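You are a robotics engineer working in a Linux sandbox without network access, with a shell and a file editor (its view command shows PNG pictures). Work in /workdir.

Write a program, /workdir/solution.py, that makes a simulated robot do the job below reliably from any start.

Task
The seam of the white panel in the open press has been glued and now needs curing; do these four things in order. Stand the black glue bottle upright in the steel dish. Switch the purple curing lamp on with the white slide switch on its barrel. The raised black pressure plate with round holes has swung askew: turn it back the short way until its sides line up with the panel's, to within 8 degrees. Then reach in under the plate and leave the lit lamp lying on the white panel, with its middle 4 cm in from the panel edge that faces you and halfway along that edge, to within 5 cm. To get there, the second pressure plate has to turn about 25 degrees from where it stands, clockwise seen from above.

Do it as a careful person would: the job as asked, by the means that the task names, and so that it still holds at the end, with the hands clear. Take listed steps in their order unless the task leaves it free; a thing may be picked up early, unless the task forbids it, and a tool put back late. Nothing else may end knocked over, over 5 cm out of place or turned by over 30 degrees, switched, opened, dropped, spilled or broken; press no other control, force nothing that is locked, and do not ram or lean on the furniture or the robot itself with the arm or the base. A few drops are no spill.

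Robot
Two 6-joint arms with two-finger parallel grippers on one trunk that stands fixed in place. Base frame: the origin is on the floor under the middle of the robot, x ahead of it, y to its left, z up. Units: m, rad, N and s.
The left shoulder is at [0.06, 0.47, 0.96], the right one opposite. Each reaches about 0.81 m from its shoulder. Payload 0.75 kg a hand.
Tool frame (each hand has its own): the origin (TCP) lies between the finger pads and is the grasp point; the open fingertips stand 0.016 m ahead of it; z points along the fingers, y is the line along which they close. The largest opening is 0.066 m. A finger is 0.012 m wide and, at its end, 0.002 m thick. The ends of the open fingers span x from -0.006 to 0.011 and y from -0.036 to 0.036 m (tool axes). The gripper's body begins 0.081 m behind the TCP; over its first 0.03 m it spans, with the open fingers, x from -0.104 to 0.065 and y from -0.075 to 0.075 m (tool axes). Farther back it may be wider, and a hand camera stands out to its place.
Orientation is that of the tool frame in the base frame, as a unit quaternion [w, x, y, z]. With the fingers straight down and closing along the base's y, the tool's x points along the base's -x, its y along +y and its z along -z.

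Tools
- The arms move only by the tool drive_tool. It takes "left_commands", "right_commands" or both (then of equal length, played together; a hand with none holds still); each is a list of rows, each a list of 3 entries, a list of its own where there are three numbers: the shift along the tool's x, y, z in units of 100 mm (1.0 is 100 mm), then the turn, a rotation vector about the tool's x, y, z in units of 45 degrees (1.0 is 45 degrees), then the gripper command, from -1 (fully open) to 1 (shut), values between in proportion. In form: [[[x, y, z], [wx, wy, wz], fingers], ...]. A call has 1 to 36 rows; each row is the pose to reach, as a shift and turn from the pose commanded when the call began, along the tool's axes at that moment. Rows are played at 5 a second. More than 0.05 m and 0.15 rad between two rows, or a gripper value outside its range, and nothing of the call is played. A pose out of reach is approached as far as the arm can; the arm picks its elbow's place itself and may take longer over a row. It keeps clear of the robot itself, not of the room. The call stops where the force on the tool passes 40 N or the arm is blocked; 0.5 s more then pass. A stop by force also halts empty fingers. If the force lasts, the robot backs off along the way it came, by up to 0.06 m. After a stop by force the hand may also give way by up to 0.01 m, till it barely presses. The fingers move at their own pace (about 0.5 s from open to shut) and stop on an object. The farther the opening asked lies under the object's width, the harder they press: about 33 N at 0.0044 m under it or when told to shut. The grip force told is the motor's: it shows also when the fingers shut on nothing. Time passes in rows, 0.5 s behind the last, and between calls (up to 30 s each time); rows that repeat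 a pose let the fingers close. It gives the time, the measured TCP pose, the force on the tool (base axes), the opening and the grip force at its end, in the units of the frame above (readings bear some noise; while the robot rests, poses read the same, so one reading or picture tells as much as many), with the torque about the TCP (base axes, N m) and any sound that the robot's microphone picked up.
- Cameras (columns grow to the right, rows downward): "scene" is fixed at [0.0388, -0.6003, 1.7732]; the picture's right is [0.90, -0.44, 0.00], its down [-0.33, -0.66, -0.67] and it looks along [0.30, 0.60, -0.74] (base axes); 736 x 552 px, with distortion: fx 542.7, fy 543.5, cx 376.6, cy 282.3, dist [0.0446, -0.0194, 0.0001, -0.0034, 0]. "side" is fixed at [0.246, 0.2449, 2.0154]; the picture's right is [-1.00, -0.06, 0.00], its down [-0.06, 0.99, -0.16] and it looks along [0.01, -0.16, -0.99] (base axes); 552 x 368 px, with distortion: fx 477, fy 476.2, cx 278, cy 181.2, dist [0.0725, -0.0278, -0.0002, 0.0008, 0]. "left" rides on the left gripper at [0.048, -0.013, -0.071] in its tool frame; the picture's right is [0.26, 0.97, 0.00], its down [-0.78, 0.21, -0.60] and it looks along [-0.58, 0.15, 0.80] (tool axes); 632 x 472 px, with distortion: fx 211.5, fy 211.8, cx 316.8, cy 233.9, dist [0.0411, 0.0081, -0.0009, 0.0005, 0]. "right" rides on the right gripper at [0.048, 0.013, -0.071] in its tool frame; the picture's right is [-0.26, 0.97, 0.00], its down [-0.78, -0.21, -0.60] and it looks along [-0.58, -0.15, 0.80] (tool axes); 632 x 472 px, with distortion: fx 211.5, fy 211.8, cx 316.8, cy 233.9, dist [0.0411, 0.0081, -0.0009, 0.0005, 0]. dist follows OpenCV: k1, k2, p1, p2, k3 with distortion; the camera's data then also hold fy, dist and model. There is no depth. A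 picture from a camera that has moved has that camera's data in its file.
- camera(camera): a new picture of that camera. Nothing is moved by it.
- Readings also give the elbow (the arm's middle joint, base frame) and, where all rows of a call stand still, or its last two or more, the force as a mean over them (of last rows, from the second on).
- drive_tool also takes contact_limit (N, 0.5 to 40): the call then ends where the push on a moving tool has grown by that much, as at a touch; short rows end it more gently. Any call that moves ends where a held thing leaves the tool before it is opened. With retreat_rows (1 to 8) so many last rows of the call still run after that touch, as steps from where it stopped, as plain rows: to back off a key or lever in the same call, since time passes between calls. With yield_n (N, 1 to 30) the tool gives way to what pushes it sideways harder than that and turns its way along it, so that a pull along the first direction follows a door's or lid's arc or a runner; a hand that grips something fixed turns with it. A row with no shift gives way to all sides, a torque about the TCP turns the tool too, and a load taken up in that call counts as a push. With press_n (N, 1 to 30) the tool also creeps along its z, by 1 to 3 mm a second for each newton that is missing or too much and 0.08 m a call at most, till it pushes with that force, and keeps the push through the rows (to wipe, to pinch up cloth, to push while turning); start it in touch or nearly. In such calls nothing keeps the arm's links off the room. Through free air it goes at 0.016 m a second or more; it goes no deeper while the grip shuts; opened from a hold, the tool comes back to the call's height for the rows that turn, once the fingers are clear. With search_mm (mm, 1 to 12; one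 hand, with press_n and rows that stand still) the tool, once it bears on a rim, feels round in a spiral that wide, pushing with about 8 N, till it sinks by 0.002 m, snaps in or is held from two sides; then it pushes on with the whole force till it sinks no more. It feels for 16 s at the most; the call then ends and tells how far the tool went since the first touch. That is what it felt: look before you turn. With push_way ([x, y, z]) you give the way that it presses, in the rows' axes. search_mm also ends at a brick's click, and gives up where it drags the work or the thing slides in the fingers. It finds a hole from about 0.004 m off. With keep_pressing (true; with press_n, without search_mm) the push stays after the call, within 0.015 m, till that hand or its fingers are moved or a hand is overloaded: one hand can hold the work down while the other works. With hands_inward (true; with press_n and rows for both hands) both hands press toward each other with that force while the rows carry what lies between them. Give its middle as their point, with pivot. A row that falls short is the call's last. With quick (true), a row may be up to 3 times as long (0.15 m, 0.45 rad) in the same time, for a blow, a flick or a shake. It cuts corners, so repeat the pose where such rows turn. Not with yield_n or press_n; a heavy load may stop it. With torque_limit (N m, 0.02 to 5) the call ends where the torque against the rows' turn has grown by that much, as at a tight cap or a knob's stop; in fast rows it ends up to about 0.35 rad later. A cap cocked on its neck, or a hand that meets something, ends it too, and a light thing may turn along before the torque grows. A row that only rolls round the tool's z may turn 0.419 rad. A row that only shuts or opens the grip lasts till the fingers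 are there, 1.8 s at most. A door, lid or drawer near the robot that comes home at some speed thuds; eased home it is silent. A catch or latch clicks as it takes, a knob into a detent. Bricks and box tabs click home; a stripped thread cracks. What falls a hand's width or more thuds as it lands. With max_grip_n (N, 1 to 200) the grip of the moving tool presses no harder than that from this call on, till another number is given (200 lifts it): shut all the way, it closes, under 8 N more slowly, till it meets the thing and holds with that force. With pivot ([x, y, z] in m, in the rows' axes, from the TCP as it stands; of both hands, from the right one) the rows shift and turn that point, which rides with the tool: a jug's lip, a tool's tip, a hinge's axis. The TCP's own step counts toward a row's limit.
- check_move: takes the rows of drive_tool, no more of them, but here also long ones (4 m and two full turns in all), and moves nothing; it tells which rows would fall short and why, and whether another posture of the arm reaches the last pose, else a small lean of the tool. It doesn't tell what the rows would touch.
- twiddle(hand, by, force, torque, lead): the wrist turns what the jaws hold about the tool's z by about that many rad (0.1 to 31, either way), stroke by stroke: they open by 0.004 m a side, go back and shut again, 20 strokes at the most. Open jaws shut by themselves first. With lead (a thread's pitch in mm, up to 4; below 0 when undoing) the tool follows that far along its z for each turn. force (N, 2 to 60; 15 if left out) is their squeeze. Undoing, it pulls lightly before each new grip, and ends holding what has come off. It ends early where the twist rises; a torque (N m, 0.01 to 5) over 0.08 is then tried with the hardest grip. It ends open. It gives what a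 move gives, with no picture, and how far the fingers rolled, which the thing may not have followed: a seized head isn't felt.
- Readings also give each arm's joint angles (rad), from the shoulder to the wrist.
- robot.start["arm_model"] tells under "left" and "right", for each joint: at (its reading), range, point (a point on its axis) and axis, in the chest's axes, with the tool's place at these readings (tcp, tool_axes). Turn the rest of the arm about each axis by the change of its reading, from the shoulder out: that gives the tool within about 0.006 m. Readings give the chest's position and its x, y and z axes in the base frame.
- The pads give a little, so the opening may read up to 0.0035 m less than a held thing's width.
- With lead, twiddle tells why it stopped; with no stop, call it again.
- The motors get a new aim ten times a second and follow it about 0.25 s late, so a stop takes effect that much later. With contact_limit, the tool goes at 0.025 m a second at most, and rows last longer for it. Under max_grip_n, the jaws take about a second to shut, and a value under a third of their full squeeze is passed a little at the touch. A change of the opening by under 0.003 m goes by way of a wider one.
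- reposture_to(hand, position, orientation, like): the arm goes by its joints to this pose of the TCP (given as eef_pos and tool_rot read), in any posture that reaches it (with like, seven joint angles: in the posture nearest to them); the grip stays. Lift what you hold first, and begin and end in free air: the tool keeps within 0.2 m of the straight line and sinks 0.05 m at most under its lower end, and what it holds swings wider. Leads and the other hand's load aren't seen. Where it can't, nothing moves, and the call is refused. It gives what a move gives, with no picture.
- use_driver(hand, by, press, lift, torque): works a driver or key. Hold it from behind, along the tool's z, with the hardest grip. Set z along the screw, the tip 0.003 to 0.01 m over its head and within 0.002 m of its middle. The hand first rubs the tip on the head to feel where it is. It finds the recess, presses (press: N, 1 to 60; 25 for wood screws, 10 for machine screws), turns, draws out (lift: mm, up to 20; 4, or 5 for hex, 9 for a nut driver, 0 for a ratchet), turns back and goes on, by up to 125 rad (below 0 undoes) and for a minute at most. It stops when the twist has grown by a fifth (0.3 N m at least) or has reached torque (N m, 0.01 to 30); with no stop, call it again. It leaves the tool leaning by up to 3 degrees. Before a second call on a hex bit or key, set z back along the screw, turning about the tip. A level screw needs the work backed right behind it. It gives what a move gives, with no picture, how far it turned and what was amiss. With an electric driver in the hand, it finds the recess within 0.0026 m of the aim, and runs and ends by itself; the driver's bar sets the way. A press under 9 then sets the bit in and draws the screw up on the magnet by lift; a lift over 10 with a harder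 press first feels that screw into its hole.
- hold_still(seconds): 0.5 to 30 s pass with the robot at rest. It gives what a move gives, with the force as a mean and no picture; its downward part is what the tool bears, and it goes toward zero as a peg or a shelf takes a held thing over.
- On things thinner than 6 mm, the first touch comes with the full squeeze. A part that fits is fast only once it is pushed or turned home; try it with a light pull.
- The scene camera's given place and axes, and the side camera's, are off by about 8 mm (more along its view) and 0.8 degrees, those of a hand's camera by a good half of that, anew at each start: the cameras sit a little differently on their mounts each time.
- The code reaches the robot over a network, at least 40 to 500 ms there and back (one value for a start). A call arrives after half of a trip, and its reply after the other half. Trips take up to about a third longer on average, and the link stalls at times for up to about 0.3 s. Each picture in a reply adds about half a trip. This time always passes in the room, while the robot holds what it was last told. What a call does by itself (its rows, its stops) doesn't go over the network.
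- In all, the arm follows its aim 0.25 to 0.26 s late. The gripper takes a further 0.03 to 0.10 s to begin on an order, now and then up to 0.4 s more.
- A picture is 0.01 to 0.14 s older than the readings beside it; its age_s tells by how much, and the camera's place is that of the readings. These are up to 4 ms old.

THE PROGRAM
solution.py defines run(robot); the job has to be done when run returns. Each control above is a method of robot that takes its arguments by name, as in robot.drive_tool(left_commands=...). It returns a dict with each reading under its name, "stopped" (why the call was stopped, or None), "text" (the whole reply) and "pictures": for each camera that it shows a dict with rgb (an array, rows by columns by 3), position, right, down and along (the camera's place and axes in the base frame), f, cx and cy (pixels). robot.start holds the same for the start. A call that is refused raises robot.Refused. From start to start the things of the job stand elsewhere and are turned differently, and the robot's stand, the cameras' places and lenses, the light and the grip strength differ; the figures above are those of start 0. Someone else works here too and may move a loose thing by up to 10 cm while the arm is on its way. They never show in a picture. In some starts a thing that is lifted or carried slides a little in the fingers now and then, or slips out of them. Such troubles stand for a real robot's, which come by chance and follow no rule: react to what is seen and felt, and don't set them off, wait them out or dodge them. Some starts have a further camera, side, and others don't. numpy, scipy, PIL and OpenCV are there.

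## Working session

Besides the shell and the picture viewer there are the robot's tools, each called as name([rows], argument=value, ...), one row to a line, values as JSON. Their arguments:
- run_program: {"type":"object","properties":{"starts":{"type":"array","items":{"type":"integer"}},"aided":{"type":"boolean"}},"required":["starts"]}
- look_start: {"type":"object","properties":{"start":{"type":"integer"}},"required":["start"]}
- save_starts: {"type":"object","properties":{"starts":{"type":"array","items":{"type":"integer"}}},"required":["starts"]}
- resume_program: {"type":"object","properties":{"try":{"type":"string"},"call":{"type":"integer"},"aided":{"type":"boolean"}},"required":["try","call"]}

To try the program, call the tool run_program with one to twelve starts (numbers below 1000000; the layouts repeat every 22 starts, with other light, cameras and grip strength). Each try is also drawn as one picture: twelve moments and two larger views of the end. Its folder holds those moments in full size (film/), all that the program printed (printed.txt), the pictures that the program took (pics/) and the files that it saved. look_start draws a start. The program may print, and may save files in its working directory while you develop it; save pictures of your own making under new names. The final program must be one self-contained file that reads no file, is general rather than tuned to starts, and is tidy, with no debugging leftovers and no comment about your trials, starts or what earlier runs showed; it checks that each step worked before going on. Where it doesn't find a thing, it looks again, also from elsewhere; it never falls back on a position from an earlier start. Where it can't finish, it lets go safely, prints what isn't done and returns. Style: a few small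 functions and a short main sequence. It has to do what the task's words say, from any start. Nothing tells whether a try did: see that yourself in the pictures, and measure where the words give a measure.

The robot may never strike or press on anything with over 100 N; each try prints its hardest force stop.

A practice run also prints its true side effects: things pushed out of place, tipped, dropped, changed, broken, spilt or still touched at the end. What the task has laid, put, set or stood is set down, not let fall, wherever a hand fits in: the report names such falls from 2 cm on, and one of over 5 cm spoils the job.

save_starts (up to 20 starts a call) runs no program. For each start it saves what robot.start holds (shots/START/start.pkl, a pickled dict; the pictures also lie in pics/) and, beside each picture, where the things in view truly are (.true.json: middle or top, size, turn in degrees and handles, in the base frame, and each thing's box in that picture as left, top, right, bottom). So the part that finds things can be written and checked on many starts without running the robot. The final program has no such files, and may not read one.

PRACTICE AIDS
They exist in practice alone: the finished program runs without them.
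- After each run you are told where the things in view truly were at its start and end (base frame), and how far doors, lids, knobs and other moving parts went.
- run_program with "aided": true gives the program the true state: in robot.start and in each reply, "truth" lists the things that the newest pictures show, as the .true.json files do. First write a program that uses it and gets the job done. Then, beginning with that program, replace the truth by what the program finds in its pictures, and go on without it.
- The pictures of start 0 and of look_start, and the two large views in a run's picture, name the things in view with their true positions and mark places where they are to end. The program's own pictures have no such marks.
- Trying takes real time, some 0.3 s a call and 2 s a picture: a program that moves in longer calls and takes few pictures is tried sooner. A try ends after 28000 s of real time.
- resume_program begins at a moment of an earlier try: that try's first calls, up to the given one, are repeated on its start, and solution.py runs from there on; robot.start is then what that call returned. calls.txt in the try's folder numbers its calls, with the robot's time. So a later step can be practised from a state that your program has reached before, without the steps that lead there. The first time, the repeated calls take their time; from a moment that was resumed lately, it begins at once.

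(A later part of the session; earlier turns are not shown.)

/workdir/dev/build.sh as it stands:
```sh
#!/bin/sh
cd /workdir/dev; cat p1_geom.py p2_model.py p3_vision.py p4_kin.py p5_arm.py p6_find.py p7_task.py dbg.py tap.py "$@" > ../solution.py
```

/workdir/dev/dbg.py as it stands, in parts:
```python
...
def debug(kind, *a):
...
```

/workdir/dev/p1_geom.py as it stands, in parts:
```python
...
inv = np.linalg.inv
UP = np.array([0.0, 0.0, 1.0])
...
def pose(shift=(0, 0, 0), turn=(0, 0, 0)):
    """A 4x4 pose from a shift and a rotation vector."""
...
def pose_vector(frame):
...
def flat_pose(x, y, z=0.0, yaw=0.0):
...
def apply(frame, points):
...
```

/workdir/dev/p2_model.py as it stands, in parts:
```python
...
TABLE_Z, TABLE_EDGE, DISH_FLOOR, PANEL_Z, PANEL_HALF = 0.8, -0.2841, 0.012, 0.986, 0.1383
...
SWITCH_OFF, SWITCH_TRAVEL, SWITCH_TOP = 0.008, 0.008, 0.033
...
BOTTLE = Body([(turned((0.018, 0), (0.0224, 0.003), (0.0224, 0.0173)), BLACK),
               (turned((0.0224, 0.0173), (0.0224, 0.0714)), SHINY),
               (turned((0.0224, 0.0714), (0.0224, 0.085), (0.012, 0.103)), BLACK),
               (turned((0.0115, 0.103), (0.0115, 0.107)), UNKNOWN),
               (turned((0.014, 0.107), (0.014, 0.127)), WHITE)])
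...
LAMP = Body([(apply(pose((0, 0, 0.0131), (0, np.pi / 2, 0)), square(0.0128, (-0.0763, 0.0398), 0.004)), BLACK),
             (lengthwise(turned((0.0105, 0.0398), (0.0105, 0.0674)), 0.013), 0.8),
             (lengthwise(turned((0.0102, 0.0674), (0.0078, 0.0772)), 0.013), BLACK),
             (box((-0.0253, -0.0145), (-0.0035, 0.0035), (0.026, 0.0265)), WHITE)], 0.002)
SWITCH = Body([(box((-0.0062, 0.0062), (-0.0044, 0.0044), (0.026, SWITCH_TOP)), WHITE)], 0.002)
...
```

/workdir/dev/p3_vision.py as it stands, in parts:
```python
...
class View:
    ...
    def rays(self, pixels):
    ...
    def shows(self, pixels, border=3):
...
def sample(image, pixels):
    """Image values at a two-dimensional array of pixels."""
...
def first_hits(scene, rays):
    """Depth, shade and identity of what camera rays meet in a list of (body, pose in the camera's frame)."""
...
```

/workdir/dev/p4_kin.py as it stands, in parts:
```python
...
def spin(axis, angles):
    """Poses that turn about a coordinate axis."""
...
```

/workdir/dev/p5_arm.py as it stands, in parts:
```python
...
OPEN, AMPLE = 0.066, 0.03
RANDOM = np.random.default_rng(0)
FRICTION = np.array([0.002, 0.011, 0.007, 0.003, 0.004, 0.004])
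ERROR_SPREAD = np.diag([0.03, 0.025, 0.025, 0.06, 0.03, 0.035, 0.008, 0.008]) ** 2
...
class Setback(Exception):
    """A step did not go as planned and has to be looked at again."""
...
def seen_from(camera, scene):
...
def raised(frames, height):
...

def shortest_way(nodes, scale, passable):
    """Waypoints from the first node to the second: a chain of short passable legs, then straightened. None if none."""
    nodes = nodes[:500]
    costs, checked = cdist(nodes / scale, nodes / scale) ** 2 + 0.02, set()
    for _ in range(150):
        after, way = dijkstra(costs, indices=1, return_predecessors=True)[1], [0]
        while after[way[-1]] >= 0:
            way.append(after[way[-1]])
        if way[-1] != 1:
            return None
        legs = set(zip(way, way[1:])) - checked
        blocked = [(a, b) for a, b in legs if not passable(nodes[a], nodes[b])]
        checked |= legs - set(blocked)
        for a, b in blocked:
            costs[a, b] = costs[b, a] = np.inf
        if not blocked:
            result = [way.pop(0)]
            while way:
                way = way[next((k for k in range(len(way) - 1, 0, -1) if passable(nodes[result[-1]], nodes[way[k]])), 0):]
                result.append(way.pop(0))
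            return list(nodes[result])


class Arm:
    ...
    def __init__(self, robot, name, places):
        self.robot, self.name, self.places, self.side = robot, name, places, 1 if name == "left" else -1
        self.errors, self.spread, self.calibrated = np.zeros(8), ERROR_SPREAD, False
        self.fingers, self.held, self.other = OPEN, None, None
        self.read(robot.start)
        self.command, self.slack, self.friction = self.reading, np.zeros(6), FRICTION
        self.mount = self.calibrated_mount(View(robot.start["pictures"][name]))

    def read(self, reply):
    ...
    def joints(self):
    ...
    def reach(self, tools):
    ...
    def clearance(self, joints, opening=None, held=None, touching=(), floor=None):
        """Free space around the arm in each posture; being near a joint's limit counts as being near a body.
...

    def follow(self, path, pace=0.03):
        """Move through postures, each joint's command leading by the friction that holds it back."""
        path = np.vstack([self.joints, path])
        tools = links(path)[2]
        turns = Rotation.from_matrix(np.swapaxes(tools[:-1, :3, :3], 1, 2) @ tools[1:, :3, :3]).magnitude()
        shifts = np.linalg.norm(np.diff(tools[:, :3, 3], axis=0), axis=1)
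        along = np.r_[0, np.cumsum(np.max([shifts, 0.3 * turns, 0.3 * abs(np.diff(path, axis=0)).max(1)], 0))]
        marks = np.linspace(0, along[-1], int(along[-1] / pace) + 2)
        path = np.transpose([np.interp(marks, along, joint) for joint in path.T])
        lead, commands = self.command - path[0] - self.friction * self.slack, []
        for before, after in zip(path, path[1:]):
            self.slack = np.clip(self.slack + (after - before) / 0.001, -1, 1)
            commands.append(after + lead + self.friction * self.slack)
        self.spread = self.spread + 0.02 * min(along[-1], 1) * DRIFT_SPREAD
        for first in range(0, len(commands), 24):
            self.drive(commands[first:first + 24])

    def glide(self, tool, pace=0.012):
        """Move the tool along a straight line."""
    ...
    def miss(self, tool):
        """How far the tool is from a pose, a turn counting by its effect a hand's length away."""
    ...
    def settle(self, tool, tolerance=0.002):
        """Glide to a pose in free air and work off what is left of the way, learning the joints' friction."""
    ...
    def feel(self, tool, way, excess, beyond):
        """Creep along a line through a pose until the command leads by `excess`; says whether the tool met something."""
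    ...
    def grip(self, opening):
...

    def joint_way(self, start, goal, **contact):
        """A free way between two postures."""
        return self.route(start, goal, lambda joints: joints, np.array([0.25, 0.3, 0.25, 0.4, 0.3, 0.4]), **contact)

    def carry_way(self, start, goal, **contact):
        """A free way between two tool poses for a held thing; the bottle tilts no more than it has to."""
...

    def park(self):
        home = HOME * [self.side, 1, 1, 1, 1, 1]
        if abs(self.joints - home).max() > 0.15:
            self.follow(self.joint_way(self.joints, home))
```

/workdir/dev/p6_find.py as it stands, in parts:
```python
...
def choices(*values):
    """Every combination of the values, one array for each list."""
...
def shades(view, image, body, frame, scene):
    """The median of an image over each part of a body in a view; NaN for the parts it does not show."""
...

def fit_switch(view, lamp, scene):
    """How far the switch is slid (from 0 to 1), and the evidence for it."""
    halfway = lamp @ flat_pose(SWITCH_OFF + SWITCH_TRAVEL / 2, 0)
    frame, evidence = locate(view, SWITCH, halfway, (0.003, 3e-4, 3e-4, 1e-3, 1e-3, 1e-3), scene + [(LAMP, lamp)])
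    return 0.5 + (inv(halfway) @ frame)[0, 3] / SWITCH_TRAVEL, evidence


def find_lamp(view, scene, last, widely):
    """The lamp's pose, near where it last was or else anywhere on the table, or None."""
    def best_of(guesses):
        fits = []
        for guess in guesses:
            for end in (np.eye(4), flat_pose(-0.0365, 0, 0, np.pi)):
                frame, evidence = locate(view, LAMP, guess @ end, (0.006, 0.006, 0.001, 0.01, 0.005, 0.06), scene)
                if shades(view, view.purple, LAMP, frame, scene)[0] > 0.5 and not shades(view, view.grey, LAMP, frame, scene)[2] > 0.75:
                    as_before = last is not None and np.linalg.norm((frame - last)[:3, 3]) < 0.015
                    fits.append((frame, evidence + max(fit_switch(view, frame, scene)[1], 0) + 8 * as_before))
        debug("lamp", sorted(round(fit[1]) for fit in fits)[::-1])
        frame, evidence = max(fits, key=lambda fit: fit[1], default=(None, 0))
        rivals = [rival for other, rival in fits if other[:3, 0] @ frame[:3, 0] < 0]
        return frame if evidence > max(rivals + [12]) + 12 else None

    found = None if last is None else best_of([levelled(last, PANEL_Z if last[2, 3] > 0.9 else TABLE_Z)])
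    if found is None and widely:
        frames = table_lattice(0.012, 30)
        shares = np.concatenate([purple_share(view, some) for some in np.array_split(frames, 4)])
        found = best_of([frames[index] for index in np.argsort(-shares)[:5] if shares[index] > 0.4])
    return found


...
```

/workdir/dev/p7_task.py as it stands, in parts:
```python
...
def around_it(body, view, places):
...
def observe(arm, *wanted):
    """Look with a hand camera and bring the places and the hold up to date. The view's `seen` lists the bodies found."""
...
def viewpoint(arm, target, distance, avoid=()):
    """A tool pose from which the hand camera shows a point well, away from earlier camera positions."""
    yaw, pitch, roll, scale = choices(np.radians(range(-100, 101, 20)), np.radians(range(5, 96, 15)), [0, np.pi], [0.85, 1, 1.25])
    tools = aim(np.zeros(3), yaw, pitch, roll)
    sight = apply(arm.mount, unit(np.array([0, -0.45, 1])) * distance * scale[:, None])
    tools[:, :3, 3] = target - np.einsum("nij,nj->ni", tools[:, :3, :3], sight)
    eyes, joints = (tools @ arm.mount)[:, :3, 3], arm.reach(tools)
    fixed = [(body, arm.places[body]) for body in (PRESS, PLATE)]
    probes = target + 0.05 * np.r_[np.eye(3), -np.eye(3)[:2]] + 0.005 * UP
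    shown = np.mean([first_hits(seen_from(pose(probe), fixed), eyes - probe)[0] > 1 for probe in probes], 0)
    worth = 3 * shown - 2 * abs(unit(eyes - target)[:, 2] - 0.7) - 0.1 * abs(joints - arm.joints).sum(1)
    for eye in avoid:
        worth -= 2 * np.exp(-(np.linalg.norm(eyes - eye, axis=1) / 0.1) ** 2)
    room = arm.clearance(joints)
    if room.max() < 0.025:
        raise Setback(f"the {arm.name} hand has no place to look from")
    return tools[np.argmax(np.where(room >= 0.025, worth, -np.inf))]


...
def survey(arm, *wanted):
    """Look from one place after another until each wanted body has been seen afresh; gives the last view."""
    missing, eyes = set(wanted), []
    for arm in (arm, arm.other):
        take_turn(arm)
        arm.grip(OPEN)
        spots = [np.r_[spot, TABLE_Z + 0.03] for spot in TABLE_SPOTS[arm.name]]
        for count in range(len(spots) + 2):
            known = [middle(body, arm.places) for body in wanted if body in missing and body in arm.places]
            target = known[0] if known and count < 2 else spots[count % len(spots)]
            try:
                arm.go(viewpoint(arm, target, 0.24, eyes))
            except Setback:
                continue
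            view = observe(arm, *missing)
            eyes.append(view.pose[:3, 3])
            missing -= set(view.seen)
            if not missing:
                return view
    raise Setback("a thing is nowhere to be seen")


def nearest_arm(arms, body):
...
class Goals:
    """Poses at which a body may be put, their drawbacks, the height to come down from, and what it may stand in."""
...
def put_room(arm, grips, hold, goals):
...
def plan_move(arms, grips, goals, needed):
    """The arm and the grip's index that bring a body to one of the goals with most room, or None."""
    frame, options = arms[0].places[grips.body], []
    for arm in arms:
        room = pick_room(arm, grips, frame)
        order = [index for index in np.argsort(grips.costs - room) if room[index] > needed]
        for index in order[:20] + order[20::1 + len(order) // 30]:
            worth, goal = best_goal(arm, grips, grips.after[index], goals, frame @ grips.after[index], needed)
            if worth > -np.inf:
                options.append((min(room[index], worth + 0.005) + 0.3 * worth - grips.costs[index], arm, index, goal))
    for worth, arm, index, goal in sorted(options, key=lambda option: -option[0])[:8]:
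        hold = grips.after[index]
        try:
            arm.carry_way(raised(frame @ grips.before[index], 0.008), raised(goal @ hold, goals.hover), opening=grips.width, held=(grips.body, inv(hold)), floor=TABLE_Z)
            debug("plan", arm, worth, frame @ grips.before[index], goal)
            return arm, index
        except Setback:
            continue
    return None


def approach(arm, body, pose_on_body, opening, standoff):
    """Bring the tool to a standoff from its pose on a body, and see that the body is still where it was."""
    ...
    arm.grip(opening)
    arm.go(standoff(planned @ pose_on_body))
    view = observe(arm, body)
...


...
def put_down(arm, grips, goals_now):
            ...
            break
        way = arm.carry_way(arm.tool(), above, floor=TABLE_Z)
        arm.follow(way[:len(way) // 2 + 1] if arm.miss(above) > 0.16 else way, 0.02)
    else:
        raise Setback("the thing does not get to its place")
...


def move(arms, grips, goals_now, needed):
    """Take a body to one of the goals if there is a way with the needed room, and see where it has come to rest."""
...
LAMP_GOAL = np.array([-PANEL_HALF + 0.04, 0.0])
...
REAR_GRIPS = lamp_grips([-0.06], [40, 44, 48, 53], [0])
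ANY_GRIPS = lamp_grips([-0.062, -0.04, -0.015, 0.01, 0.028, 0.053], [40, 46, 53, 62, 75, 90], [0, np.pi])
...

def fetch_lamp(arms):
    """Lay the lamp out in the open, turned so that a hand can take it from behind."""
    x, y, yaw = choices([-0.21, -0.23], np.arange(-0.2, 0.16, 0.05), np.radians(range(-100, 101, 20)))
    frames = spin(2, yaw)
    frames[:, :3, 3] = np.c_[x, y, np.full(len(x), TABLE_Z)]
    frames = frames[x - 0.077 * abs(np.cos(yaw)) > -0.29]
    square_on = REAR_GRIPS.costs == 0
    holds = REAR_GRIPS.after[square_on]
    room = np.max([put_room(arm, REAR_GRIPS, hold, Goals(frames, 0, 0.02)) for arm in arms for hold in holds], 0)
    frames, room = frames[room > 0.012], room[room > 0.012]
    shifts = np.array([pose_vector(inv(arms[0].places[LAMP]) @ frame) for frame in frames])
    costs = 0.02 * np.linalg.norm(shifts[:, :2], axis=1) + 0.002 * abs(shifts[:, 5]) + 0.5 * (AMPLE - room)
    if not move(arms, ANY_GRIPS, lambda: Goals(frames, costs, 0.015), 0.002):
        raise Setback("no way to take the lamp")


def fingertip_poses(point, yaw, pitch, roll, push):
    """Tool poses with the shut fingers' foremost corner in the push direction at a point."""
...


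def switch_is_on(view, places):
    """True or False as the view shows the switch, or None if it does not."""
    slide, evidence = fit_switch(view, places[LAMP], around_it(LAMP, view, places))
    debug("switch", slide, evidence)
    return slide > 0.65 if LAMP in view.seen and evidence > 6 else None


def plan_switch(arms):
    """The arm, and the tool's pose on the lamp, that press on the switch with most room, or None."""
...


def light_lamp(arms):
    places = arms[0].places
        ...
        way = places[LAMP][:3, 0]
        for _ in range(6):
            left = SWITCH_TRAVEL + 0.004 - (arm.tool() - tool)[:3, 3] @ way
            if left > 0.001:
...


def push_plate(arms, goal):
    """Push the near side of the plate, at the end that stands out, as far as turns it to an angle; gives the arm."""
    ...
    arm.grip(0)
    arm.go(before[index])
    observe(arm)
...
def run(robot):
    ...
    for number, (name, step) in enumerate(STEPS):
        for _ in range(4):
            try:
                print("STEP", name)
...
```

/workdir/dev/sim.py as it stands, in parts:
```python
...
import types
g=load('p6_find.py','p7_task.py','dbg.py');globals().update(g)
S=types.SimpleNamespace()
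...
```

View /workdir/m0.png

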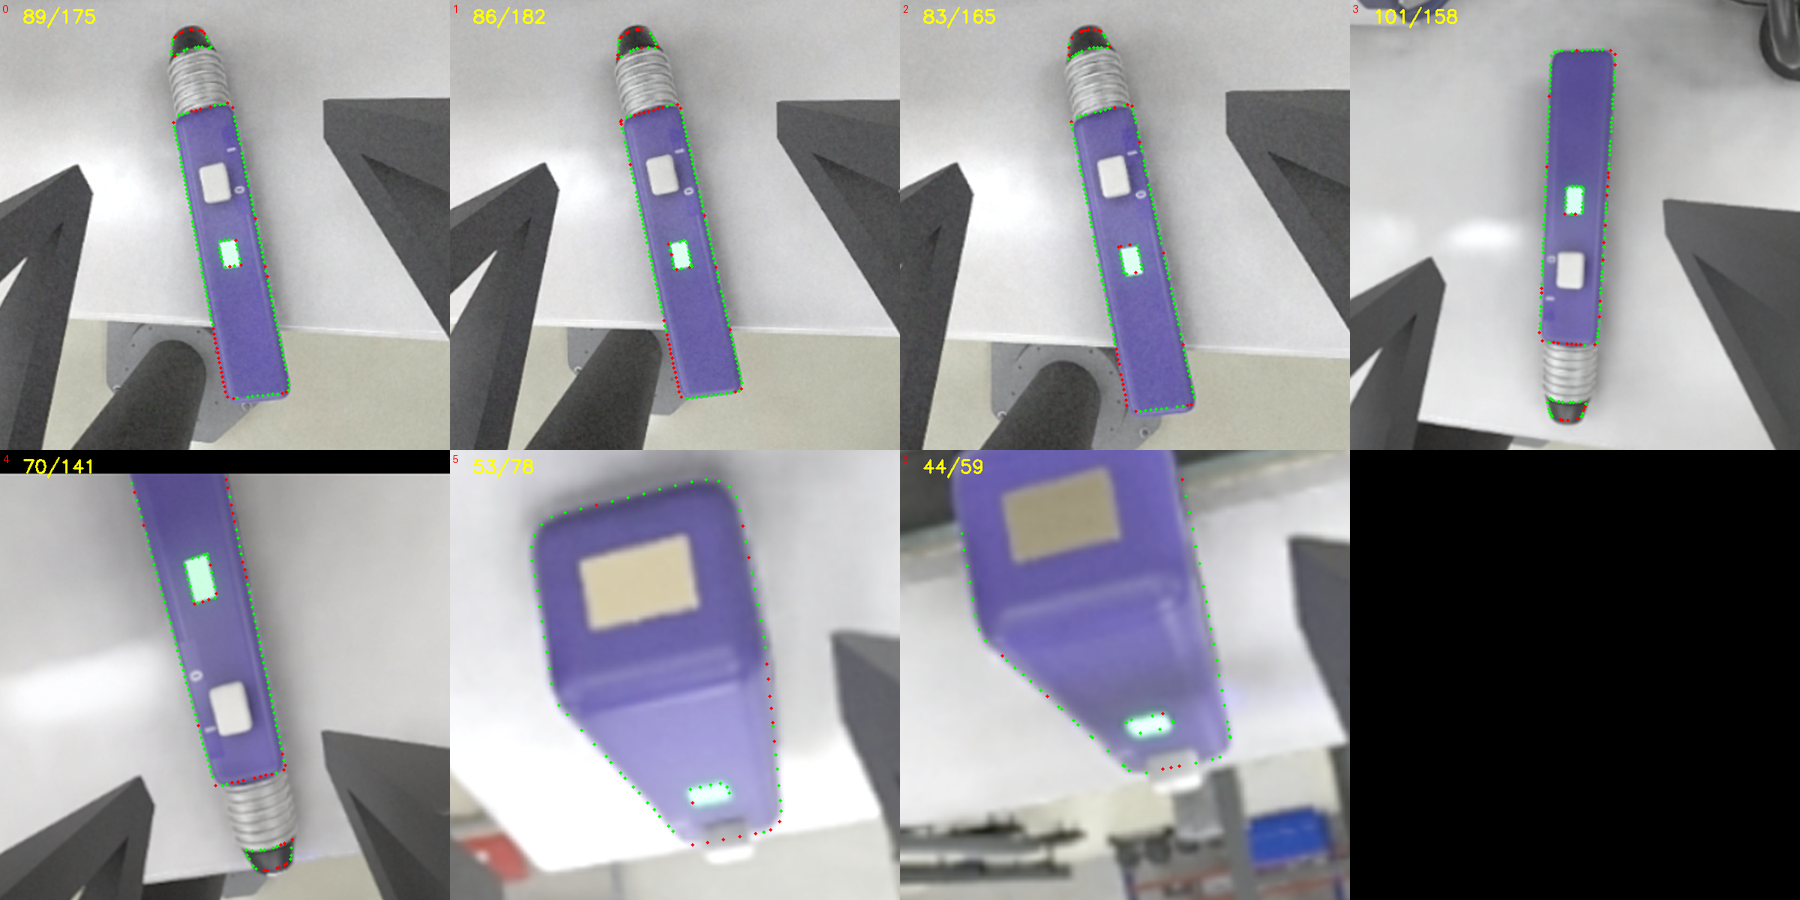

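```bash
cd /workdir/dev; export OMP_NUM_THREADS=1 OPENBLAS_NUM_THREADS=1; python3 - <<'E'
s=open('p6_find.py').read()
a=s.index("def fit_switch(");b=s.index("def find_lamp(")
s=s[:a]+'''def switch_slide(view, lamp, scene):
    """How far the switch is slid, from 0 to 1, by where white shows on the purple barrel; NaN if the view does not tell."""
    ends = [seen_from(view.pose, [(SWITCH, lamp @ flat_pose(SWITCH_OFF + slide, 0)), (LAMP, lamp)] + scene) for slide in (0, SWITCH_TRAVEL)]
    corners = view.pixels(np.vstack([apply(end[0][1], SWITCH.skin) for end in ends]))
    pixels = np.random.default_rng(0).uniform(corners.min(0), corners.max(0), (1500, 2))
    off, on = (first_hits(end, view.rays(pixels))[2] for end in ends)
    telling = (np.minimum(off, on) == 0) & (np.maximum(off, on) == 100) & view.shows(pixels)
    if telling.mean() * np.ptp(corners, axis=0).prod() < 100:
        return np.nan
    return ((sample(view.purple, pixels[None])[0] < 0.5) == (on == 0))[telling].mean()


'''+s[b:]
s=s.replace("fits.append((frame, evidence + max(fit_switch(view, frame, scene)[1], 0) + 8 * as_before))",
'''switch = frame @ flat_pose(SWITCH_OFF + SWITCH_TRAVEL / 2, 0)
                    white_switch = shades(view, view.purple, SWITCH, switch, scene + [(LAMP, frame)])[0] < 0.5
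                    fits.append((frame, evidence * (1 + 0.4 * white_switch) + 8 * as_before))''')
open('p6_find.py','w').write(s)

s=open('p5_arm.py').read()
a=s.index("    def joint_way(self");b=s.index("    def park(self):")
s=s[:a]+'''    def waypoints(self, start, goal, count):
        """Random postures between two others: half scattered in the joints, half in the tool's place and heading."""
        def between(step, scatter, groups):
            shares = RANDOM.uniform(-0.3, 1.3, (count, 3)).clip(0, 1)[:, groups]
            return shares * step + RANDOM.normal(size=shares.shape) * scatter * RANDOM.uniform(0.1, 1.5, (count, 1))

        first, last = self.tool(start), self.tool(goal)
        step = np.r_[(last - first)[:3, 3], pose_vector(last @ inv(first))[3:]]
        steps, tools = between(step, [0.05, 0.06, 0.03, 0.08, 0.08, 0.4], [0, 0, 1, 2, 2, 2]), np.tile(first, (count, 1, 1))
        tools[:, :3, :3] = Rotation.from_rotvec(steps[:, 3:]).as_matrix() @ first[:3, :3]
        tools[:, :3, 3] += steps[:, :3]
        return RANDOM.permutation(np.vstack([self.reach(tools), start + between(goal - start, JOINT_SCALE, [0] * 6)]))

    def route(self, start, goal, **contact):
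        """Postures along a clear way between two others, as roomy as can be found; a held bottle stays about upright."""
        ends, held = np.array([start, goal]), contact.get("held") or self.held
        end_tools, end_room = self.tool(ends), self.clearance(ends, **contact)[:, None]
        axis = held[1][:3, 2] if held and held[0] is BOTTLE else np.zeros(3)

        def clear(joints, margin):
            tools = self.tool(joints)
            away = np.nan_to_num(np.linalg.norm(tools[:, :3, 3] - end_tools[:, None, :3, 3], axis=2))
            needed = np.minimum(margin, (np.maximum(end_room, -0.03) - 0.003 + 5 * margin * away).min(0))
            return (self.clearance(joints, **contact) > needed) & (tools[:, 2, :3] @ axis > min(end_tools[:, 2, :3] @ axis) - 0.06)

        def line(a, b, margin):
            return np.linspace(a, b, int(abs((b - a) / JOINT_SCALE).max() / max(margin, 0.008) / 8) + 3)

        for margin, count in ((0.022, 0), (0.022, 400), (0.014, 600), (0.008, 1000), (0.003, 1000)):
            nodes = np.vstack([self.trail, self.waypoints(start, goal, count)]) if count else ends[:0]
            nodes = np.vstack([ends, nodes[clear(nodes, margin)][:500] if count else nodes])
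            way = shortest_way(nodes, lambda a, b: clear(line(a, b, margin)[1:-1], margin).all())
            if way:
                debug("route", self, margin, way)
                self.trail = np.vstack(way + [self.trail])[:60]
                return np.vstack([line(a, b, 0.01) for a, b in zip(way, way[1:])])
        raise Setback(f"no free way for the {self.name} arm")

    def go(self, goal, share=1.0, **contact):
        """Move toward a posture by a clear way, slowly where it is narrow."""
        way = self.route(self.joints, goal, **contact)
        way = way[:int(share * len(way))]
        self.follow(way, np.clip(self.clearance(way, **contact), 0.01, 0.02 if self.held else 0.03))

'''+s[b:]
s=s.replace("self.follow(self.joint_way(self.joints, home))","self.go(home)")
s=s.replace("def shortest_way(nodes, scale, passable):","def shortest_way(nodes, passable):").replace("    nodes = nodes[:500]\n","").replace("cdist(nodes / scale, nodes / scale)","cdist(nodes / JOINT_SCALE, nodes / JOINT_SCALE)")
s=s.replace("RANDOM = np.random.default_rng(0)\n","RANDOM, JOINT_SCALE = np.random.default_rng(0), np.array([0.25, 0.3, 0.25, 0.4, 0.3, 0.4])\n")
s=s.replace("self.fingers, self.held, self.other = OPEN, None, None","self.fingers, self.held, self.other, self.trail = OPEN, None, None, np.zeros((0, 6))")
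s=s.replace("    def follow(self, path, pace=0.03):","    def follow(self, path, pace):")
s=s.replace('''        along = np.r_[0, np.cumsum(np.max([shifts, 0.3 * turns, 0.3 * abs(np.diff(path, axis=0)).max(1)], 0))]
        marks = np.linspace(0, along[-1], int(along[-1] / pace) + 2)
''','''        lengths = np.max([shifts, 0.3 * turns, 0.3 * abs(np.diff(path, axis=0)).max(1)], 0)
        along = np.r_[0, np.cumsum(lengths / pace)]
        marks = np.linspace(0, along[-1], int(along[-1]) + 2)
''').replace("0.02 * min(along[-1], 1)","0.02 * min(lengths.sum(), 1)")
open('p5_arm.py','w').write(s)

s=open('p7_task.py').read()
s=s.replace("arm.go(viewpoint(arm, target, 0.24, eyes))","arm.go(viewpoint(arm, target, 0.24, eyes))").replace("    return tools[np.argmax(np.where(room >= 0.025, worth, -np.inf))]","    return joints[np.argmax(np.where(room >= 0.025, worth, -np.inf))]").replace('"""A tool pose from which the hand camera','"""A posture from which the hand camera')
s=s.replace("arm.go(standoff(planned @ pose_on_body))","arm.go(arm.reach(standoff(planned @ pose_on_body)))").replace("arm.go(before[index])","arm.go(arm.reach(before[index]))")
s=s.replace('''            arm.carry_way(raised(frame @ grips.before[index], 0.008), raised(goal @ hold, goals.hover), opening''','''            ends = arm.reach(np.array([raised(frame @ grips.before[index], 0.008), raised(goal @ hold, goals.hover)]))
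            arm.route(*ends, opening''')
s=s.replace('''        way = arm.carry_way(arm.tool(), above, floor=TABLE_Z)
        arm.follow(way[:len(way) // 2 + 1] if arm.miss(above) > 0.16 else way, 0.02)
''','''        arm.go(arm.reach(above), 0.6 if arm.miss(above) > 0.16 else 1, floor=TABLE_Z)
''')
a=s.index("def fetch_lamp(");b=s.index("def fingertip_poses")
s=s[:a]+'''def fetch_lamp(arms):
    """Lay the lamp out in the open, turned so that a hand can take it from behind and bring it to the panel."""
    x, y, yaw = choices([-0.21, -0.23], np.arange(-0.25, 0.21, 0.05), np.radians(range(-100, 101, 20)))
    frames = spin(2, yaw)
    frames[:, :3, 3] = np.c_[x, y, np.full(len(x), TABLE_Z)]
    worth = np.full(len(frames), -np.inf)
    for arm, hold in itertools.product(arms, REAR_GRIPS.after[REAR_GRIPS.costs == 0][:6]):
        room = put_room(arm, REAR_GRIPS, hold, Goals(frames, 0, 0.02))
        winding = abs(arm.reach(frames @ hold) - arm.reach(flat_pose(*LAMP_GOAL, PANEL_Z + 0.015) @ hold)).max(1)
        worth = np.fmax(worth, np.where(room > 0.011, room - 0.004 * winding, np.nan))
    frames, worth = frames[worth > -1], worth[worth > -1]
    costs = 0.02 * np.linalg.norm((frames - arms[0].places[LAMP])[:, :2, 3], axis=1) + 0.7 * (0.02 - worth)
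    if not len(frames) or not move(arms, ANY_GRIPS, lambda: Goals(frames, costs, 0.015), 0.002):
        raise Setback("no way to take the lamp")


'''+s[b:]
a=s.index("def switch_is_on(");b=s.index("def plan_switch(")
s=s[:a]+'''def switch_is_on(view, places):
    slide = switch_slide(view, places[LAMP], around_it(LAMP, view, places))
    debug("switch", slide)
    return LAMP in view.seen and slide > 0.8


'''+s[b:]
a=s.index("def light_lamp(");b=s.index("def push_plate(")
s=s[:a]+'''def stroke_switch(arm, on_switch):
    """Press the shut fingertips on the switch and draw them toward the lamp's tip."""
    tool, way = arm.places[LAMP] @ on_switch, arm.places[LAMP][:3, 0]
    arm.grip(0)
    arm.settle(raised(tool, 0.012))
    if not arm.feel(tool, -UP, 0.016, 0.005):
        raise Setback("the fingers missed the switch")
    start = arm.tool()
    for _ in range(7):
        left = SWITCH_TRAVEL + 0.005 - (arm.tool() - start)[:3, 3] @ way
        if left > 0.001:
            arm.glide(pose(way * min(left, 0.005)) @ arm.tool())
    arm.glide(raised(arm.tool(), 0.05))
    arm.grip(OPEN)


def light_lamp(arms):
    places = arms[0].places
    survey(nearest_arm(arms, LAMP), LAMP)
    plan = plan_switch(arms)
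    if not plan:
        fetch_lamp(arms)
        plan = plan_switch(arms)
    if not plan:
        raise Setback("no way to reach the switch")
    arm, on_switch = plan
    view = approach(arm, LAMP, on_switch, OPEN, lambda tool: raised(tool, 0.035))
    for _ in range(2):
        if LAMP in view.seen and not switch_is_on(view, places):
            stroke_switch(arm, on_switch)
            view = observe(arm, LAMP)
    if not switch_is_on(view, places):
        raise Setback("the switch is not seen to be on")


'''+s[b:]
s=s.replace("        for _ in range(4):\n            try:","        for _ in range(6):\n            try:")
open('p7_task.py','w').write(s)
E
(python3 sim.py 0 1 2 3 4 5 6 7 8 9 10 > s1.txt 2>&1 &  python3 sim.py 11 12 13 14 15 16 17 18 19 20 21 > s2.txt 2>&1; wait); cut -c1-200 s1.txt s2.txt; ./build.sh
```

```text
0 8s rows 496 | l37  | r20 | r30 | r22  r18  
1 9s rows 649 | l16  | l-17 r13   r27 | r30 | r11  
2 9s rows 577 | (14) l18 (14) | r16 | r30 | r14  r13  
3 9s rows 534 | (14) l23 (14) | l22 | l30  |  l6 Setback: no way to bring the lamp to the panel. |  r12  
4 8s rows 656 | (14) l31  | l-31 r9  r30 | r30 | r18  
5 7s rows 505 | l37  | l-9 r11  r30 | l30 | r18  
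6 9s rows 638 |  l16  | l-1000 r17  r27 | r30 | (14) r11  
7 8s rows 472 | l17  | r30 | r30 | (08) l4   
8 5s rows 449 | l37  | r15 | r30 | r2  
9 9s rows 546 |  l37  | l-1000 r20  r30 | r30 |  r11  
10 8s rows 426 | (08) l30 (14) | r30 | r30 | r2  
11 10s rows 570 | l19  | l-1000 r15 r27 | r30 | (14) r11  
12 9s rows 491 | l37  | r13 | r30 | r19  r18  
13 10s rows 488 | (14) l18 (14) | r21 | r30 | r27  r19  
14 8s rows 501 | l37  | r30 | r30 | r29  r19  
15 10s rows 494 | l37  | r21 | r30 | (14) r20  (14) r18  
16 8s rows 616 | (14) l16  | l-1000 r0  r30 | r30 | r11   
17 13s rows 559 | l37  | l11 | l30  | (14) r12 (14)  r18  
18 8s rows 484 | l5  | r20 | r30 | (03) r14  
19 5s rows 342 | l34 | r30 | r30 | r19 
20 12s rows 460 | (03) l13 (08) | r30 | r30 | r19  r18  
21 7s rows 484 | l34  | r25 | r30 | r28  r18  
```

run_program(starts=[1,2,3,4,5,6])

```text
start 1: the program ran to its end; ended at 264 s after 144 calls; force stops 0; side effects: none; picture: runs/010_start1/film.png
truly, at the start (base frame, m): glue bottle middle [0.364, 0.063, 0.861], turned 65.0 degrees; kitting dish middle [0.39, 0.359, 0.821], turned 79.0 degrees; curing lamp switch middle [0.351, -0.093, 0.83], slid to 0.0 (shut 0.0, open 0.008); second pressure plate middle [0.504, -0.007, 1.109], turned to 25.0 degrees (shut 0.0, open 360.0); curing lamp middle [0.345, -0.087, 0.813], turned -48.0 degrees; finished cover panel middle [0.504, -0.007, 0.981], turned 0.0 degrees; second front lifting shoe middle [0.504, -0.147, 0.968], slid to -0.0 (shut 0.0, open 0.022); second back lifting shoe middle [0.504, 0.133, 0.968], slid to -0.0 (shut 0.0, open 0.022)
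truly, at the end (base frame, m): glue bottle middle [0.393, 0.362, 0.875], turned 101.0 degrees; kitting dish middle [0.39, 0.359, 0.821], turned 79.0 degrees; second pressure plate middle [0.504, -0.007, 1.109], turned to 1.9 degrees (shut 0.0, open 360.0); curing lamp middle [0.408, -0.002, 0.999], turned 2.0 degrees; finished cover panel middle [0.504, -0.007, 0.981], turned 0.0 degrees; lid middle [0.393, 0.362, 0.932], turned 101.0 degrees; second front lifting shoe middle [0.504, -0.147, 0.968], slid to -0.0 (shut 0.0, open 0.022); second left lifting shoe middle [0.364, -0.007, 0.968], slid to -0.0 (shut 0.0, open 0.022); second press ram middle [0.502, -0.007, 1.217], slid to 0.11 (shut -0.008, open 0.11)
truly, parts that move: curing lamp switch slides from 0 (shut) to 8 (open) mm: 0 at the start, 0 to 8 on the way, 8 at the end; second pressure plate turns from 0 (shut) to 360 (open) degrees: 25 at the start, 1.9 to 25 on the way, 1.9 at the end; second front lifting shoe slides from 0 (shut) to 22 (open) mm: -0 at the start, -0 to -0 on the way, -0 at the end; second back lifting shoe slides from 0 (shut) to 22 (open) mm: -0 at the start, -0 to -0 on the way, -0 at the end; second left lifting shoe slides from 0 (shut) to 22 (open) mm: -0 at the start, -0 to -0 on the way, -0 at the end; second press ram slides from -8 (shut) to 110 (open) mm: 110 at the start, 110 to 110 on the way, 110 at the end; second turntable turns from 0 (shut) to 360 (open) degrees: 0 at the start, 0 to 0 on the way, 0 at the end

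start 2: the program ran to its end; ended at 234 s after 120 calls; force stops 0; side effects: none; picture: runs/010_start2/film.png
truly, at the start (base frame, m): glue bottle middle [0.383, 0.091, 0.861], turned 29.0 degrees; kitting dish middle [0.36, 0.246, 0.821], turned 152.0 degrees; curing lamp switch middle [0.307, -0.053, 0.83], slid to 0.0 (shut 0.0, open 0.008); second pressure plate middle [0.504, -0.057, 1.109], turned to 25.0 degrees (shut 0.0, open 360.0); curing lamp middle [0.304, -0.046, 0.813], turned -67.0 degrees; finished cover panel middle [0.504, -0.057, 0.981], turned 0.0 degrees; second full-turn button middle [0.532, 0.419, 1.223], slid to -0.0 (shut 0.0, open 0.004); second speed switch middle [0.54, 0.504, 1.227], turned to 90.0 degrees (shut 0.0, open 90.0); second front lifting shoe middle [0.504, -0.197, 0.968], slid to -0.0 (shut 0.0, open 0.022); lid middle [0.383, 0.091, 0.918], turned 29.0 degrees; second back lifting shoe middle [0.504, 0.083, 0.968], slid to -0.0 (shut 0.0, open 0.022)
truly, at the end (base frame, m): glue bottle middle [0.357, 0.242, 0.875], turned 41.0 degrees; kitting dish middle [0.36, 0.246, 0.821], turned 152.0 degrees; curing lamp switch middle [0.419, -0.054, 1.016], slid to 0.008 (shut 0.0, open 0.008); second pressure plate middle [0.504, -0.057, 1.109], turned to 0.5 degrees (shut 0.0, open 360.0); curing lamp middle [0.403, -0.055, 0.999], turned 1.0 degrees; finished cover panel middle [0.504, -0.057, 0.981], turned 0.0 degrees; lid middle [0.357, 0.242, 0.932], turned 41.0 degrees; second full-turn button middle [0.532, 0.419, 1.223], slid to -0.0 (shut 0.0, open 0.004); second speed switch middle [0.54, 0.504, 1.227], turned to 90.0 degrees (shut 0.0, open 90.0); second front lifting shoe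 middle [0.504, -0.197, 0.968], slid to -0.0 (shut 0.0, open 0.022); second left lifting shoe middle [0.364, -0.057, 0.968], slid to -0.0 (shut 0.0, open 0.022); second press ram middle [0.502, -0.057, 1.217], slid to 0.11 (shut -0.008, open 0.11); second back lifting shoe middle [0.504, 0.083, 0.968], slid to -0.0 (shut 0.0, open 0.022); second turntable middle [0.504, -0.057, 0.944], turned to -0.0 degrees (shut 0.0, open 360.0)
truly, parts that move: curing lamp switch slides from 0 (shut) to 8 (open) mm: 0 at the start, 0 to 8 on the way, 8 at the end; second pressure plate turns from 0 (shut) to 360 (open) degrees: 25 at the start, 0.3 to 25 on the way, 0.5 at the end; second full-turn button slides from 0 (shut) to 4 (open) mm: -0 at the start, -0 to -0 on the way, -0 at the end; second speed switch turns from 0 (shut) to 90 (open) degrees: 90 at the start, 90 to 90 on the way, 90 at the end; second front lifting shoe slides from 0 (shut) to 22 (open) mm: -0 at the start, -0 to -0 on the way, -0 at the end; second back lifting shoe slides from 0 (shut) to 22 (open) mm: -0 at the start, -0 to -0 on the way, -0 at the end; second left lifting shoe slides from 0 (shut) to 22 (open) mm: -0 at the start, -0 to -0 on the way, -0 at the end; second press ram slides from -8 (shut) to 110 (open) mm: 110 at the start, 110 to 110 on the way, 110 at the end
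Setback: the thing is not in front of the hand.
Setback: the switch is not seen to be on.
Setback: the thing is not in front of the hand.

start 3: the program ran to its end; ended at 520 s after 142 calls; force stops 0; side effects: glue tipped; picture: runs/010_start3/film.png
truly, at the start (base frame, m): glue bottle middle [0.41, 0.144, 0.861], turned 155.0 degrees; kitting dish middle [0.375, 0.326, 0.821], turned 54.0 degrees; curing lamp switch middle [0.363, 0.049, 0.83], slid to 0.0 (shut 0.0, open 0.008); second pressure plate middle [0.554, 0.043, 1.109], turned to 25.0 degrees (shut 0.0, open 360.0); curing lamp middle [0.371, 0.051, 0.813], turned -166.0 degrees; finished cover panel middle [0.554, 0.043, 0.981], turned 0.0 degrees; lid middle [0.41, 0.144, 0.918], turned 155.0 degrees
truly, at the end (base frame, m): glue bottle middle [0.383, 0.246, 0.846], turned 123.0 degrees; kitting dish middle [0.403, 0.261, 0.821], turned 52.0 degrees; curing lamp switch middle [0.363, 0.049, 0.83], slid to 0.0 (shut 0.0, open 0.008); second pressure plate middle [0.554, 0.043, 1.109], turned to 25.0 degrees (shut 0.0, open 360.0); curing lamp middle [0.371, 0.051, 0.813], turned -166.0 degrees; finished cover panel middle [0.554, 0.043, 0.981], turned 0.0 degrees; lid middle [0.33, 0.226, 0.854], turned 123.0 degrees; second left lifting shoe middle [0.414, 0.043, 0.968], slid to -0.0 (shut 0.0, open 0.022); second front lifting shoe middle [0.554, -0.097, 0.968], slid to -0.0 (shut 0.0, open 0.022); second press ram middle [0.552, 0.043, 1.217], slid to 0.11 (shut -0.008, open 0.11)
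truly, parts that move: curing lamp switch slides from 0 (shut) to 8 (open) mm: 0 at the start, 0 to 0 on the way, 0 at the end; second pressure plate turns from 0 (shut) to 360 (open) degrees: 25 at the start, 25 to 25 on the way, 25 at the end; second front lifting shoe slides from 0 (shut) to 22 (open) mm: -0 at the start, -0 to -0 on the way, -0 at the end; second left lifting shoe slides from 0 (shut) to 22 (open) mm: -0 at the start, -0 to -0 on the way, -0 at the end; second press ram slides from -8 (shut) to 110 (open) mm: 110 at the start, 110 to 110 on the way, 110 at the end; second back lifting shoe slides from 0 (shut) to 22 (open) mm: -0 at the start, -0 to -0 on the way, -0 at the end; second turntable turns from 0 (shut) to 360 (open) degrees: 0 at the start, 0 to 0 on the way, 0 at the end
Setback: the bottle does not stand in the dish.
Setback: a thing is nowhere to be seen.
Setback: no way to take the bottle.
Setback: no way to take the bottle.
Setback: no way to take the bottle.
Setback: no way to take the bottle.
Not done: the glue bottle stands in the dish; the lamp is switched on; the plate lines up with the panel; the lamp lies on the panel

start 4: the program ran to its end; ended at 248 s after 136 calls; force stops 0; side effects: none; picture: runs/010_start4/film.png
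truly, at the start (base frame, m): glue bottle middle [0.282, 0.119, 0.861], turned -72.0 degrees; kitting dish middle [0.44, 0.221, 0.821], turned 156.0 degrees; curing lamp switch middle [0.349, -0.088, 0.83], slid to 0.0 (shut 0.0, open 0.008); second pressure plate middle [0.504, -0.007, 1.109], turned to 25.0 degrees (shut 0.0, open 360.0); curing lamp middle [0.354, -0.081, 0.813], turned -126.0 degrees; finished cover panel middle [0.504, -0.007, 0.981], turned 0.0 degrees; lid middle [0.282, 0.119, 0.918], turned -72.0 degrees; second front lifting shoe middle [0.504, -0.147, 0.968], slid to -0.0 (shut 0.0, open 0.022); second back lifting shoe middle [0.504, 0.133, 0.968], slid to -0.0 (shut 0.0, open 0.022)
truly, at the end (base frame, m): glue bottle middle [0.444, 0.222, 0.875], turned -48.0 degrees; kitting dish middle [0.44, 0.221, 0.821], turned 156.0 degrees; curing lamp switch middle [0.42, -0.003, 1.016], slid to 0.008 (shut 0.0, open 0.008); second pressure plate middle [0.504, -0.007, 1.109], turned to 0.7 degrees (shut 0.0, open 360.0); curing lamp middle [0.404, -0.003, 0.999], turned 1.0 degrees; finished cover panel middle [0.504, -0.007, 0.981], turned 0.0 degrees; lid middle [0.444, 0.222, 0.932], turned -48.0 degrees; second front lifting shoe middle [0.504, -0.147, 0.968], slid to -0.0 (shut 0.0, open 0.022); second back lifting shoe middle [0.504, 0.133, 0.968], slid to -0.0 (shut 0.0, open 0.022); second left lifting shoe middle [0.364, -0.007, 0.968], slid to -0.0 (shut 0.0, open 0.022); second press ram middle [0.502, -0.007, 1.217], slid to 0.11 (shut -0.008, open 0.11)
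truly, parts that move: curing lamp switch slides from 0 (shut) to 8 (open) mm: 0 at the start, 0 to 8 on the way, 8 at the end; second pressure plate turns from 0 (shut) to 360 (open) degrees: 25 at the start, 0.1 to 25 on the way, 0.7 at the end; second front lifting shoe slides from 0 (shut) to 22 (open) mm: -0 at the start, -0 to -0 on the way, -0 at the end; second back lifting shoe slides from 0 (shut) to 22 (open) mm: -0 at the start, -0 to -0 on the way, -0 at the end; second left lifting shoe slides from 0 (shut) to 22 (open) mm: -0 at the start, -0 to -0 on the way, -0 at the end; second press ram slides from -8 (shut) to 110 (open) mm: 110 at the start, 110 to 110 on the way, 110 at the end; second turntable turns from 0 (shut) to 360 (open) degrees: 0 at the start, 0 to 0 on the way, -0 at the end
Setback: the thing is not in front of the hand.

start 5: the program ran to its end; ended at 302 s after 182 calls; force stops 0; side effects: none; picture: runs/010_start5/film.png
truly, at the start (base frame, m): glue bottle middle [0.271, 0.14, 0.861], turned 99.0 degrees; kitting dish middle [0.401, 0.392, 0.821], turned -88.0 degrees; curing lamp switch middle [0.356, -0.1, 0.83], slid to 0.0 (shut 0.0, open 0.008); second pressure plate middle [0.504, 0.043, 1.109], turned to 25.0 degrees (shut 0.0, open 360.0); curing lamp middle [0.358, -0.092, 0.813], turned -108.0 degrees; finished cover panel middle [0.504, 0.043, 0.981], turned 0.0 degrees; second speed switch middle [0.54, 0.604, 1.227], turned to 90.0 degrees (shut 0.0, open 90.0); second zero button middle [0.532, 0.689, 1.223], slid to -0.0 (shut 0.0, open 0.004); lid middle [0.271, 0.14, 0.918], turned 99.0 degrees
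truly, at the end (base frame, m): glue bottle middle [0.404, 0.395, 0.875], turned -176.0 degrees; kitting dish middle [0.401, 0.392, 0.821], turned -88.0 degrees; curing lamp switch middle [0.421, 0.043, 1.016], slid to 0.008 (shut 0.0, open 0.008); second pressure plate middle [0.504, 0.043, 1.109], turned to 0.4 degrees (shut 0.0, open 360.0); curing lamp middle [0.405, 0.043, 0.999], turned -1.0 degrees; finished cover panel middle [0.504, 0.043, 0.981], turned 0.0 degrees; lid middle [0.404, 0.395, 0.932], turned -176.0 degrees; second back lifting shoe middle [0.504, 0.183, 0.968], slid to -0.0 (shut 0.0, open 0.022); second speed switch middle [0.54, 0.604, 1.227], turned to 90.0 degrees (shut 0.0, open 90.0); second left lifting shoe middle [0.364, 0.043, 0.968], slid to -0.0 (shut 0.0, open 0.022); second press ram middle [0.502, 0.043, 1.217], slid to 0.11 (shut -0.008, open 0.11); second front lifting shoe middle [0.504, -0.097, 0.968], slid to -0.0 (shut 0.0, open 0.022); second zero button middle [0.532, 0.689, 1.223], slid to -0.0 (shut 0.0, open 0.004); second turntable middle [0.504, 0.043, 0.944], turned to -0.0 degrees (shut 0.0, open 360.0)
truly, parts that move: curing lamp switch slides from 0 (shut) to 8 (open) mm: 0 at the start, 0 to 8 on the way, 8 at the end; second pressure plate turns from 0 (shut) to 360 (open) degrees: 25 at the start, 0.4 to 25 on the way, 0.4 at the end; second speed switch turns from 0 (shut) to 90 (open) degrees: 90 at the start, 90 to 90 on the way, 90 at the end; second zero button slides from 0 (shut) to 4 (open) mm: -0 at the start, -0 to -0 on the way, -0 at the end; second front lifting shoe slides from 0 (shut) to 22 (open) mm: -0 at the start, -0 to -0 on the way, -0 at the end; second left lifting shoe slides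 from 0 (shut) to 22 (open) mm: -0 at the start, -0 to -0 on the way, -0 at the end; second press ram slides from -8 (shut) to 110 (open) mm: 110 at the start, 110 to 110 on the way, 110 at the end; second turntable turns from 0 (shut) to 360 (open) degrees: 0 at the start, 0 to 0 on the way, -0 at the end
Setback: the thing is not in front of the hand.
Setback: something is in the way under the thing.

start 6: the program ran to its end; ended at 341 s after 145 calls; force stops 1, the hardest at 53 N; side effects: none; picture: runs/010_start6/film.png
truly, at the start (base frame, m): glue bottle middle [0.43, 0.043, 0.861], turned -125.0 degrees; kitting dish middle [0.397, 0.219, 0.821], turned 107.0 degrees; curing lamp switch middle [0.343, -0.111, 0.83], slid to 0.0 (shut 0.0, open 0.008); second pressure plate middle [0.504, -0.107, 1.109], turned to 25.0 degrees (shut 0.0, open 360.0); curing lamp middle [0.336, -0.116, 0.813], turned 36.0 degrees; finished cover panel middle [0.504, -0.107, 0.981], turned 0.0 degrees; second zero button middle [0.532, 0.539, 1.223], slid to -0.0 (shut 0.0, open 0.004); second speed switch middle [0.54, 0.454, 1.227], turned to 90.0 degrees (shut 0.0, open 90.0); second full-turn button middle [0.532, 0.369, 1.223], slid to -0.0 (shut 0.0, open 0.004); second front lifting shoe middle [0.504, -0.247, 0.968], slid to -0.0 (shut 0.0, open 0.022); second left lifting shoe middle [0.364, -0.107, 0.968], slid to -0.0 (shut 0.0, open 0.022); second press ram middle [0.502, -0.107, 1.217], slid to 0.11 (shut -0.008, open 0.11)
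truly, at the end (base frame, m): glue bottle middle [0.398, 0.22, 0.875], turned -114.0 degrees; kitting dish middle [0.397, 0.219, 0.821], turned 107.0 degrees; curing lamp switch middle [0.42, -0.107, 1.016], slid to 0.008 (shut 0.0, open 0.008); second pressure plate middle [0.504, -0.107, 1.109], turned to 1.7 degrees (shut 0.0, open 360.0); curing lamp middle [0.404, -0.107, 0.999], turned 0.0 degrees; finished cover panel middle [0.504, -0.107, 0.981], turned 0.0 degrees; second full-turn button middle [0.532, 0.369, 1.223], slid to -0.0 (shut 0.0, open 0.004); lid middle [0.398, 0.22, 0.932], turned -114.0 degrees; second speed switch middle [0.54, 0.454, 1.227], turned to 90.0 degrees (shut 0.0, open 90.0); second front lifting shoe middle [0.504, -0.247, 0.968], slid to -0.0 (shut 0.0, open 0.022); second left lifting shoe middle [0.364, -0.107, 0.968], slid to -0.0 (shut 0.0, open 0.022); second zero button middle [0.532, 0.539, 1.223], slid to -0.0 (shut 0.0, open 0.004); second press ram middle [0.502, -0.107, 1.217], slid to 0.11 (shut -0.008, open 0.11); second turntable middle [0.504, -0.107, 0.944], turned to -0.0 degrees (shut 0.0, open 360.0); second back lifting shoe middle [0.504, 0.033, 0.968], slid to -0.0 (shut 0.0, open 0.022)
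truly, parts that move: curing lamp switch slides from 0 (shut) to 8 (open) mm: 0 at the start, 0 to 8 on the way, 8 at the end; second pressure plate turns from 0 (shut) to 360 (open) degrees: 25 at the start, 0.9 to 25 on the way, 1.7 at the end; second zero button slides from 0 (shut) to 4 (open) mm: -0 at the start, -0 to -0 on the way, -0 at the end; second speed switch turns from 0 (shut) to 90 (open) degrees: 90 at the start, 90 to 90 on the way, 90 at the end; second full-turn button slides from 0 (shut) to 4 (open) mm: -0 at the start, -0 to -0 on the way, -0 at the end; second front lifting shoe slides from 0 (shut) to 22 (open) mm: -0 at the start, -0 to -0 on the way, -0 at the end; second left lifting shoe slides from 0 (shut) to 22 (open) mm: -0 at the start, -0 to -0 on the way, -0 at the end; second press ram slides from -8 (shut) to 110 (open) mm: 110 at the start, 110 to 110 on the way, 110 at the end
Setback: the right arm was stopped: stopped in row 13 (right hand): the held thing left the tool; the commanded pose is now the measured one.
Setback: the right arm was stopped: stopped in row 1 (right hand): the force on the tool passed its limit at 53 N (the readings are from after the stop); the commanded pose is now the measured one.
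```

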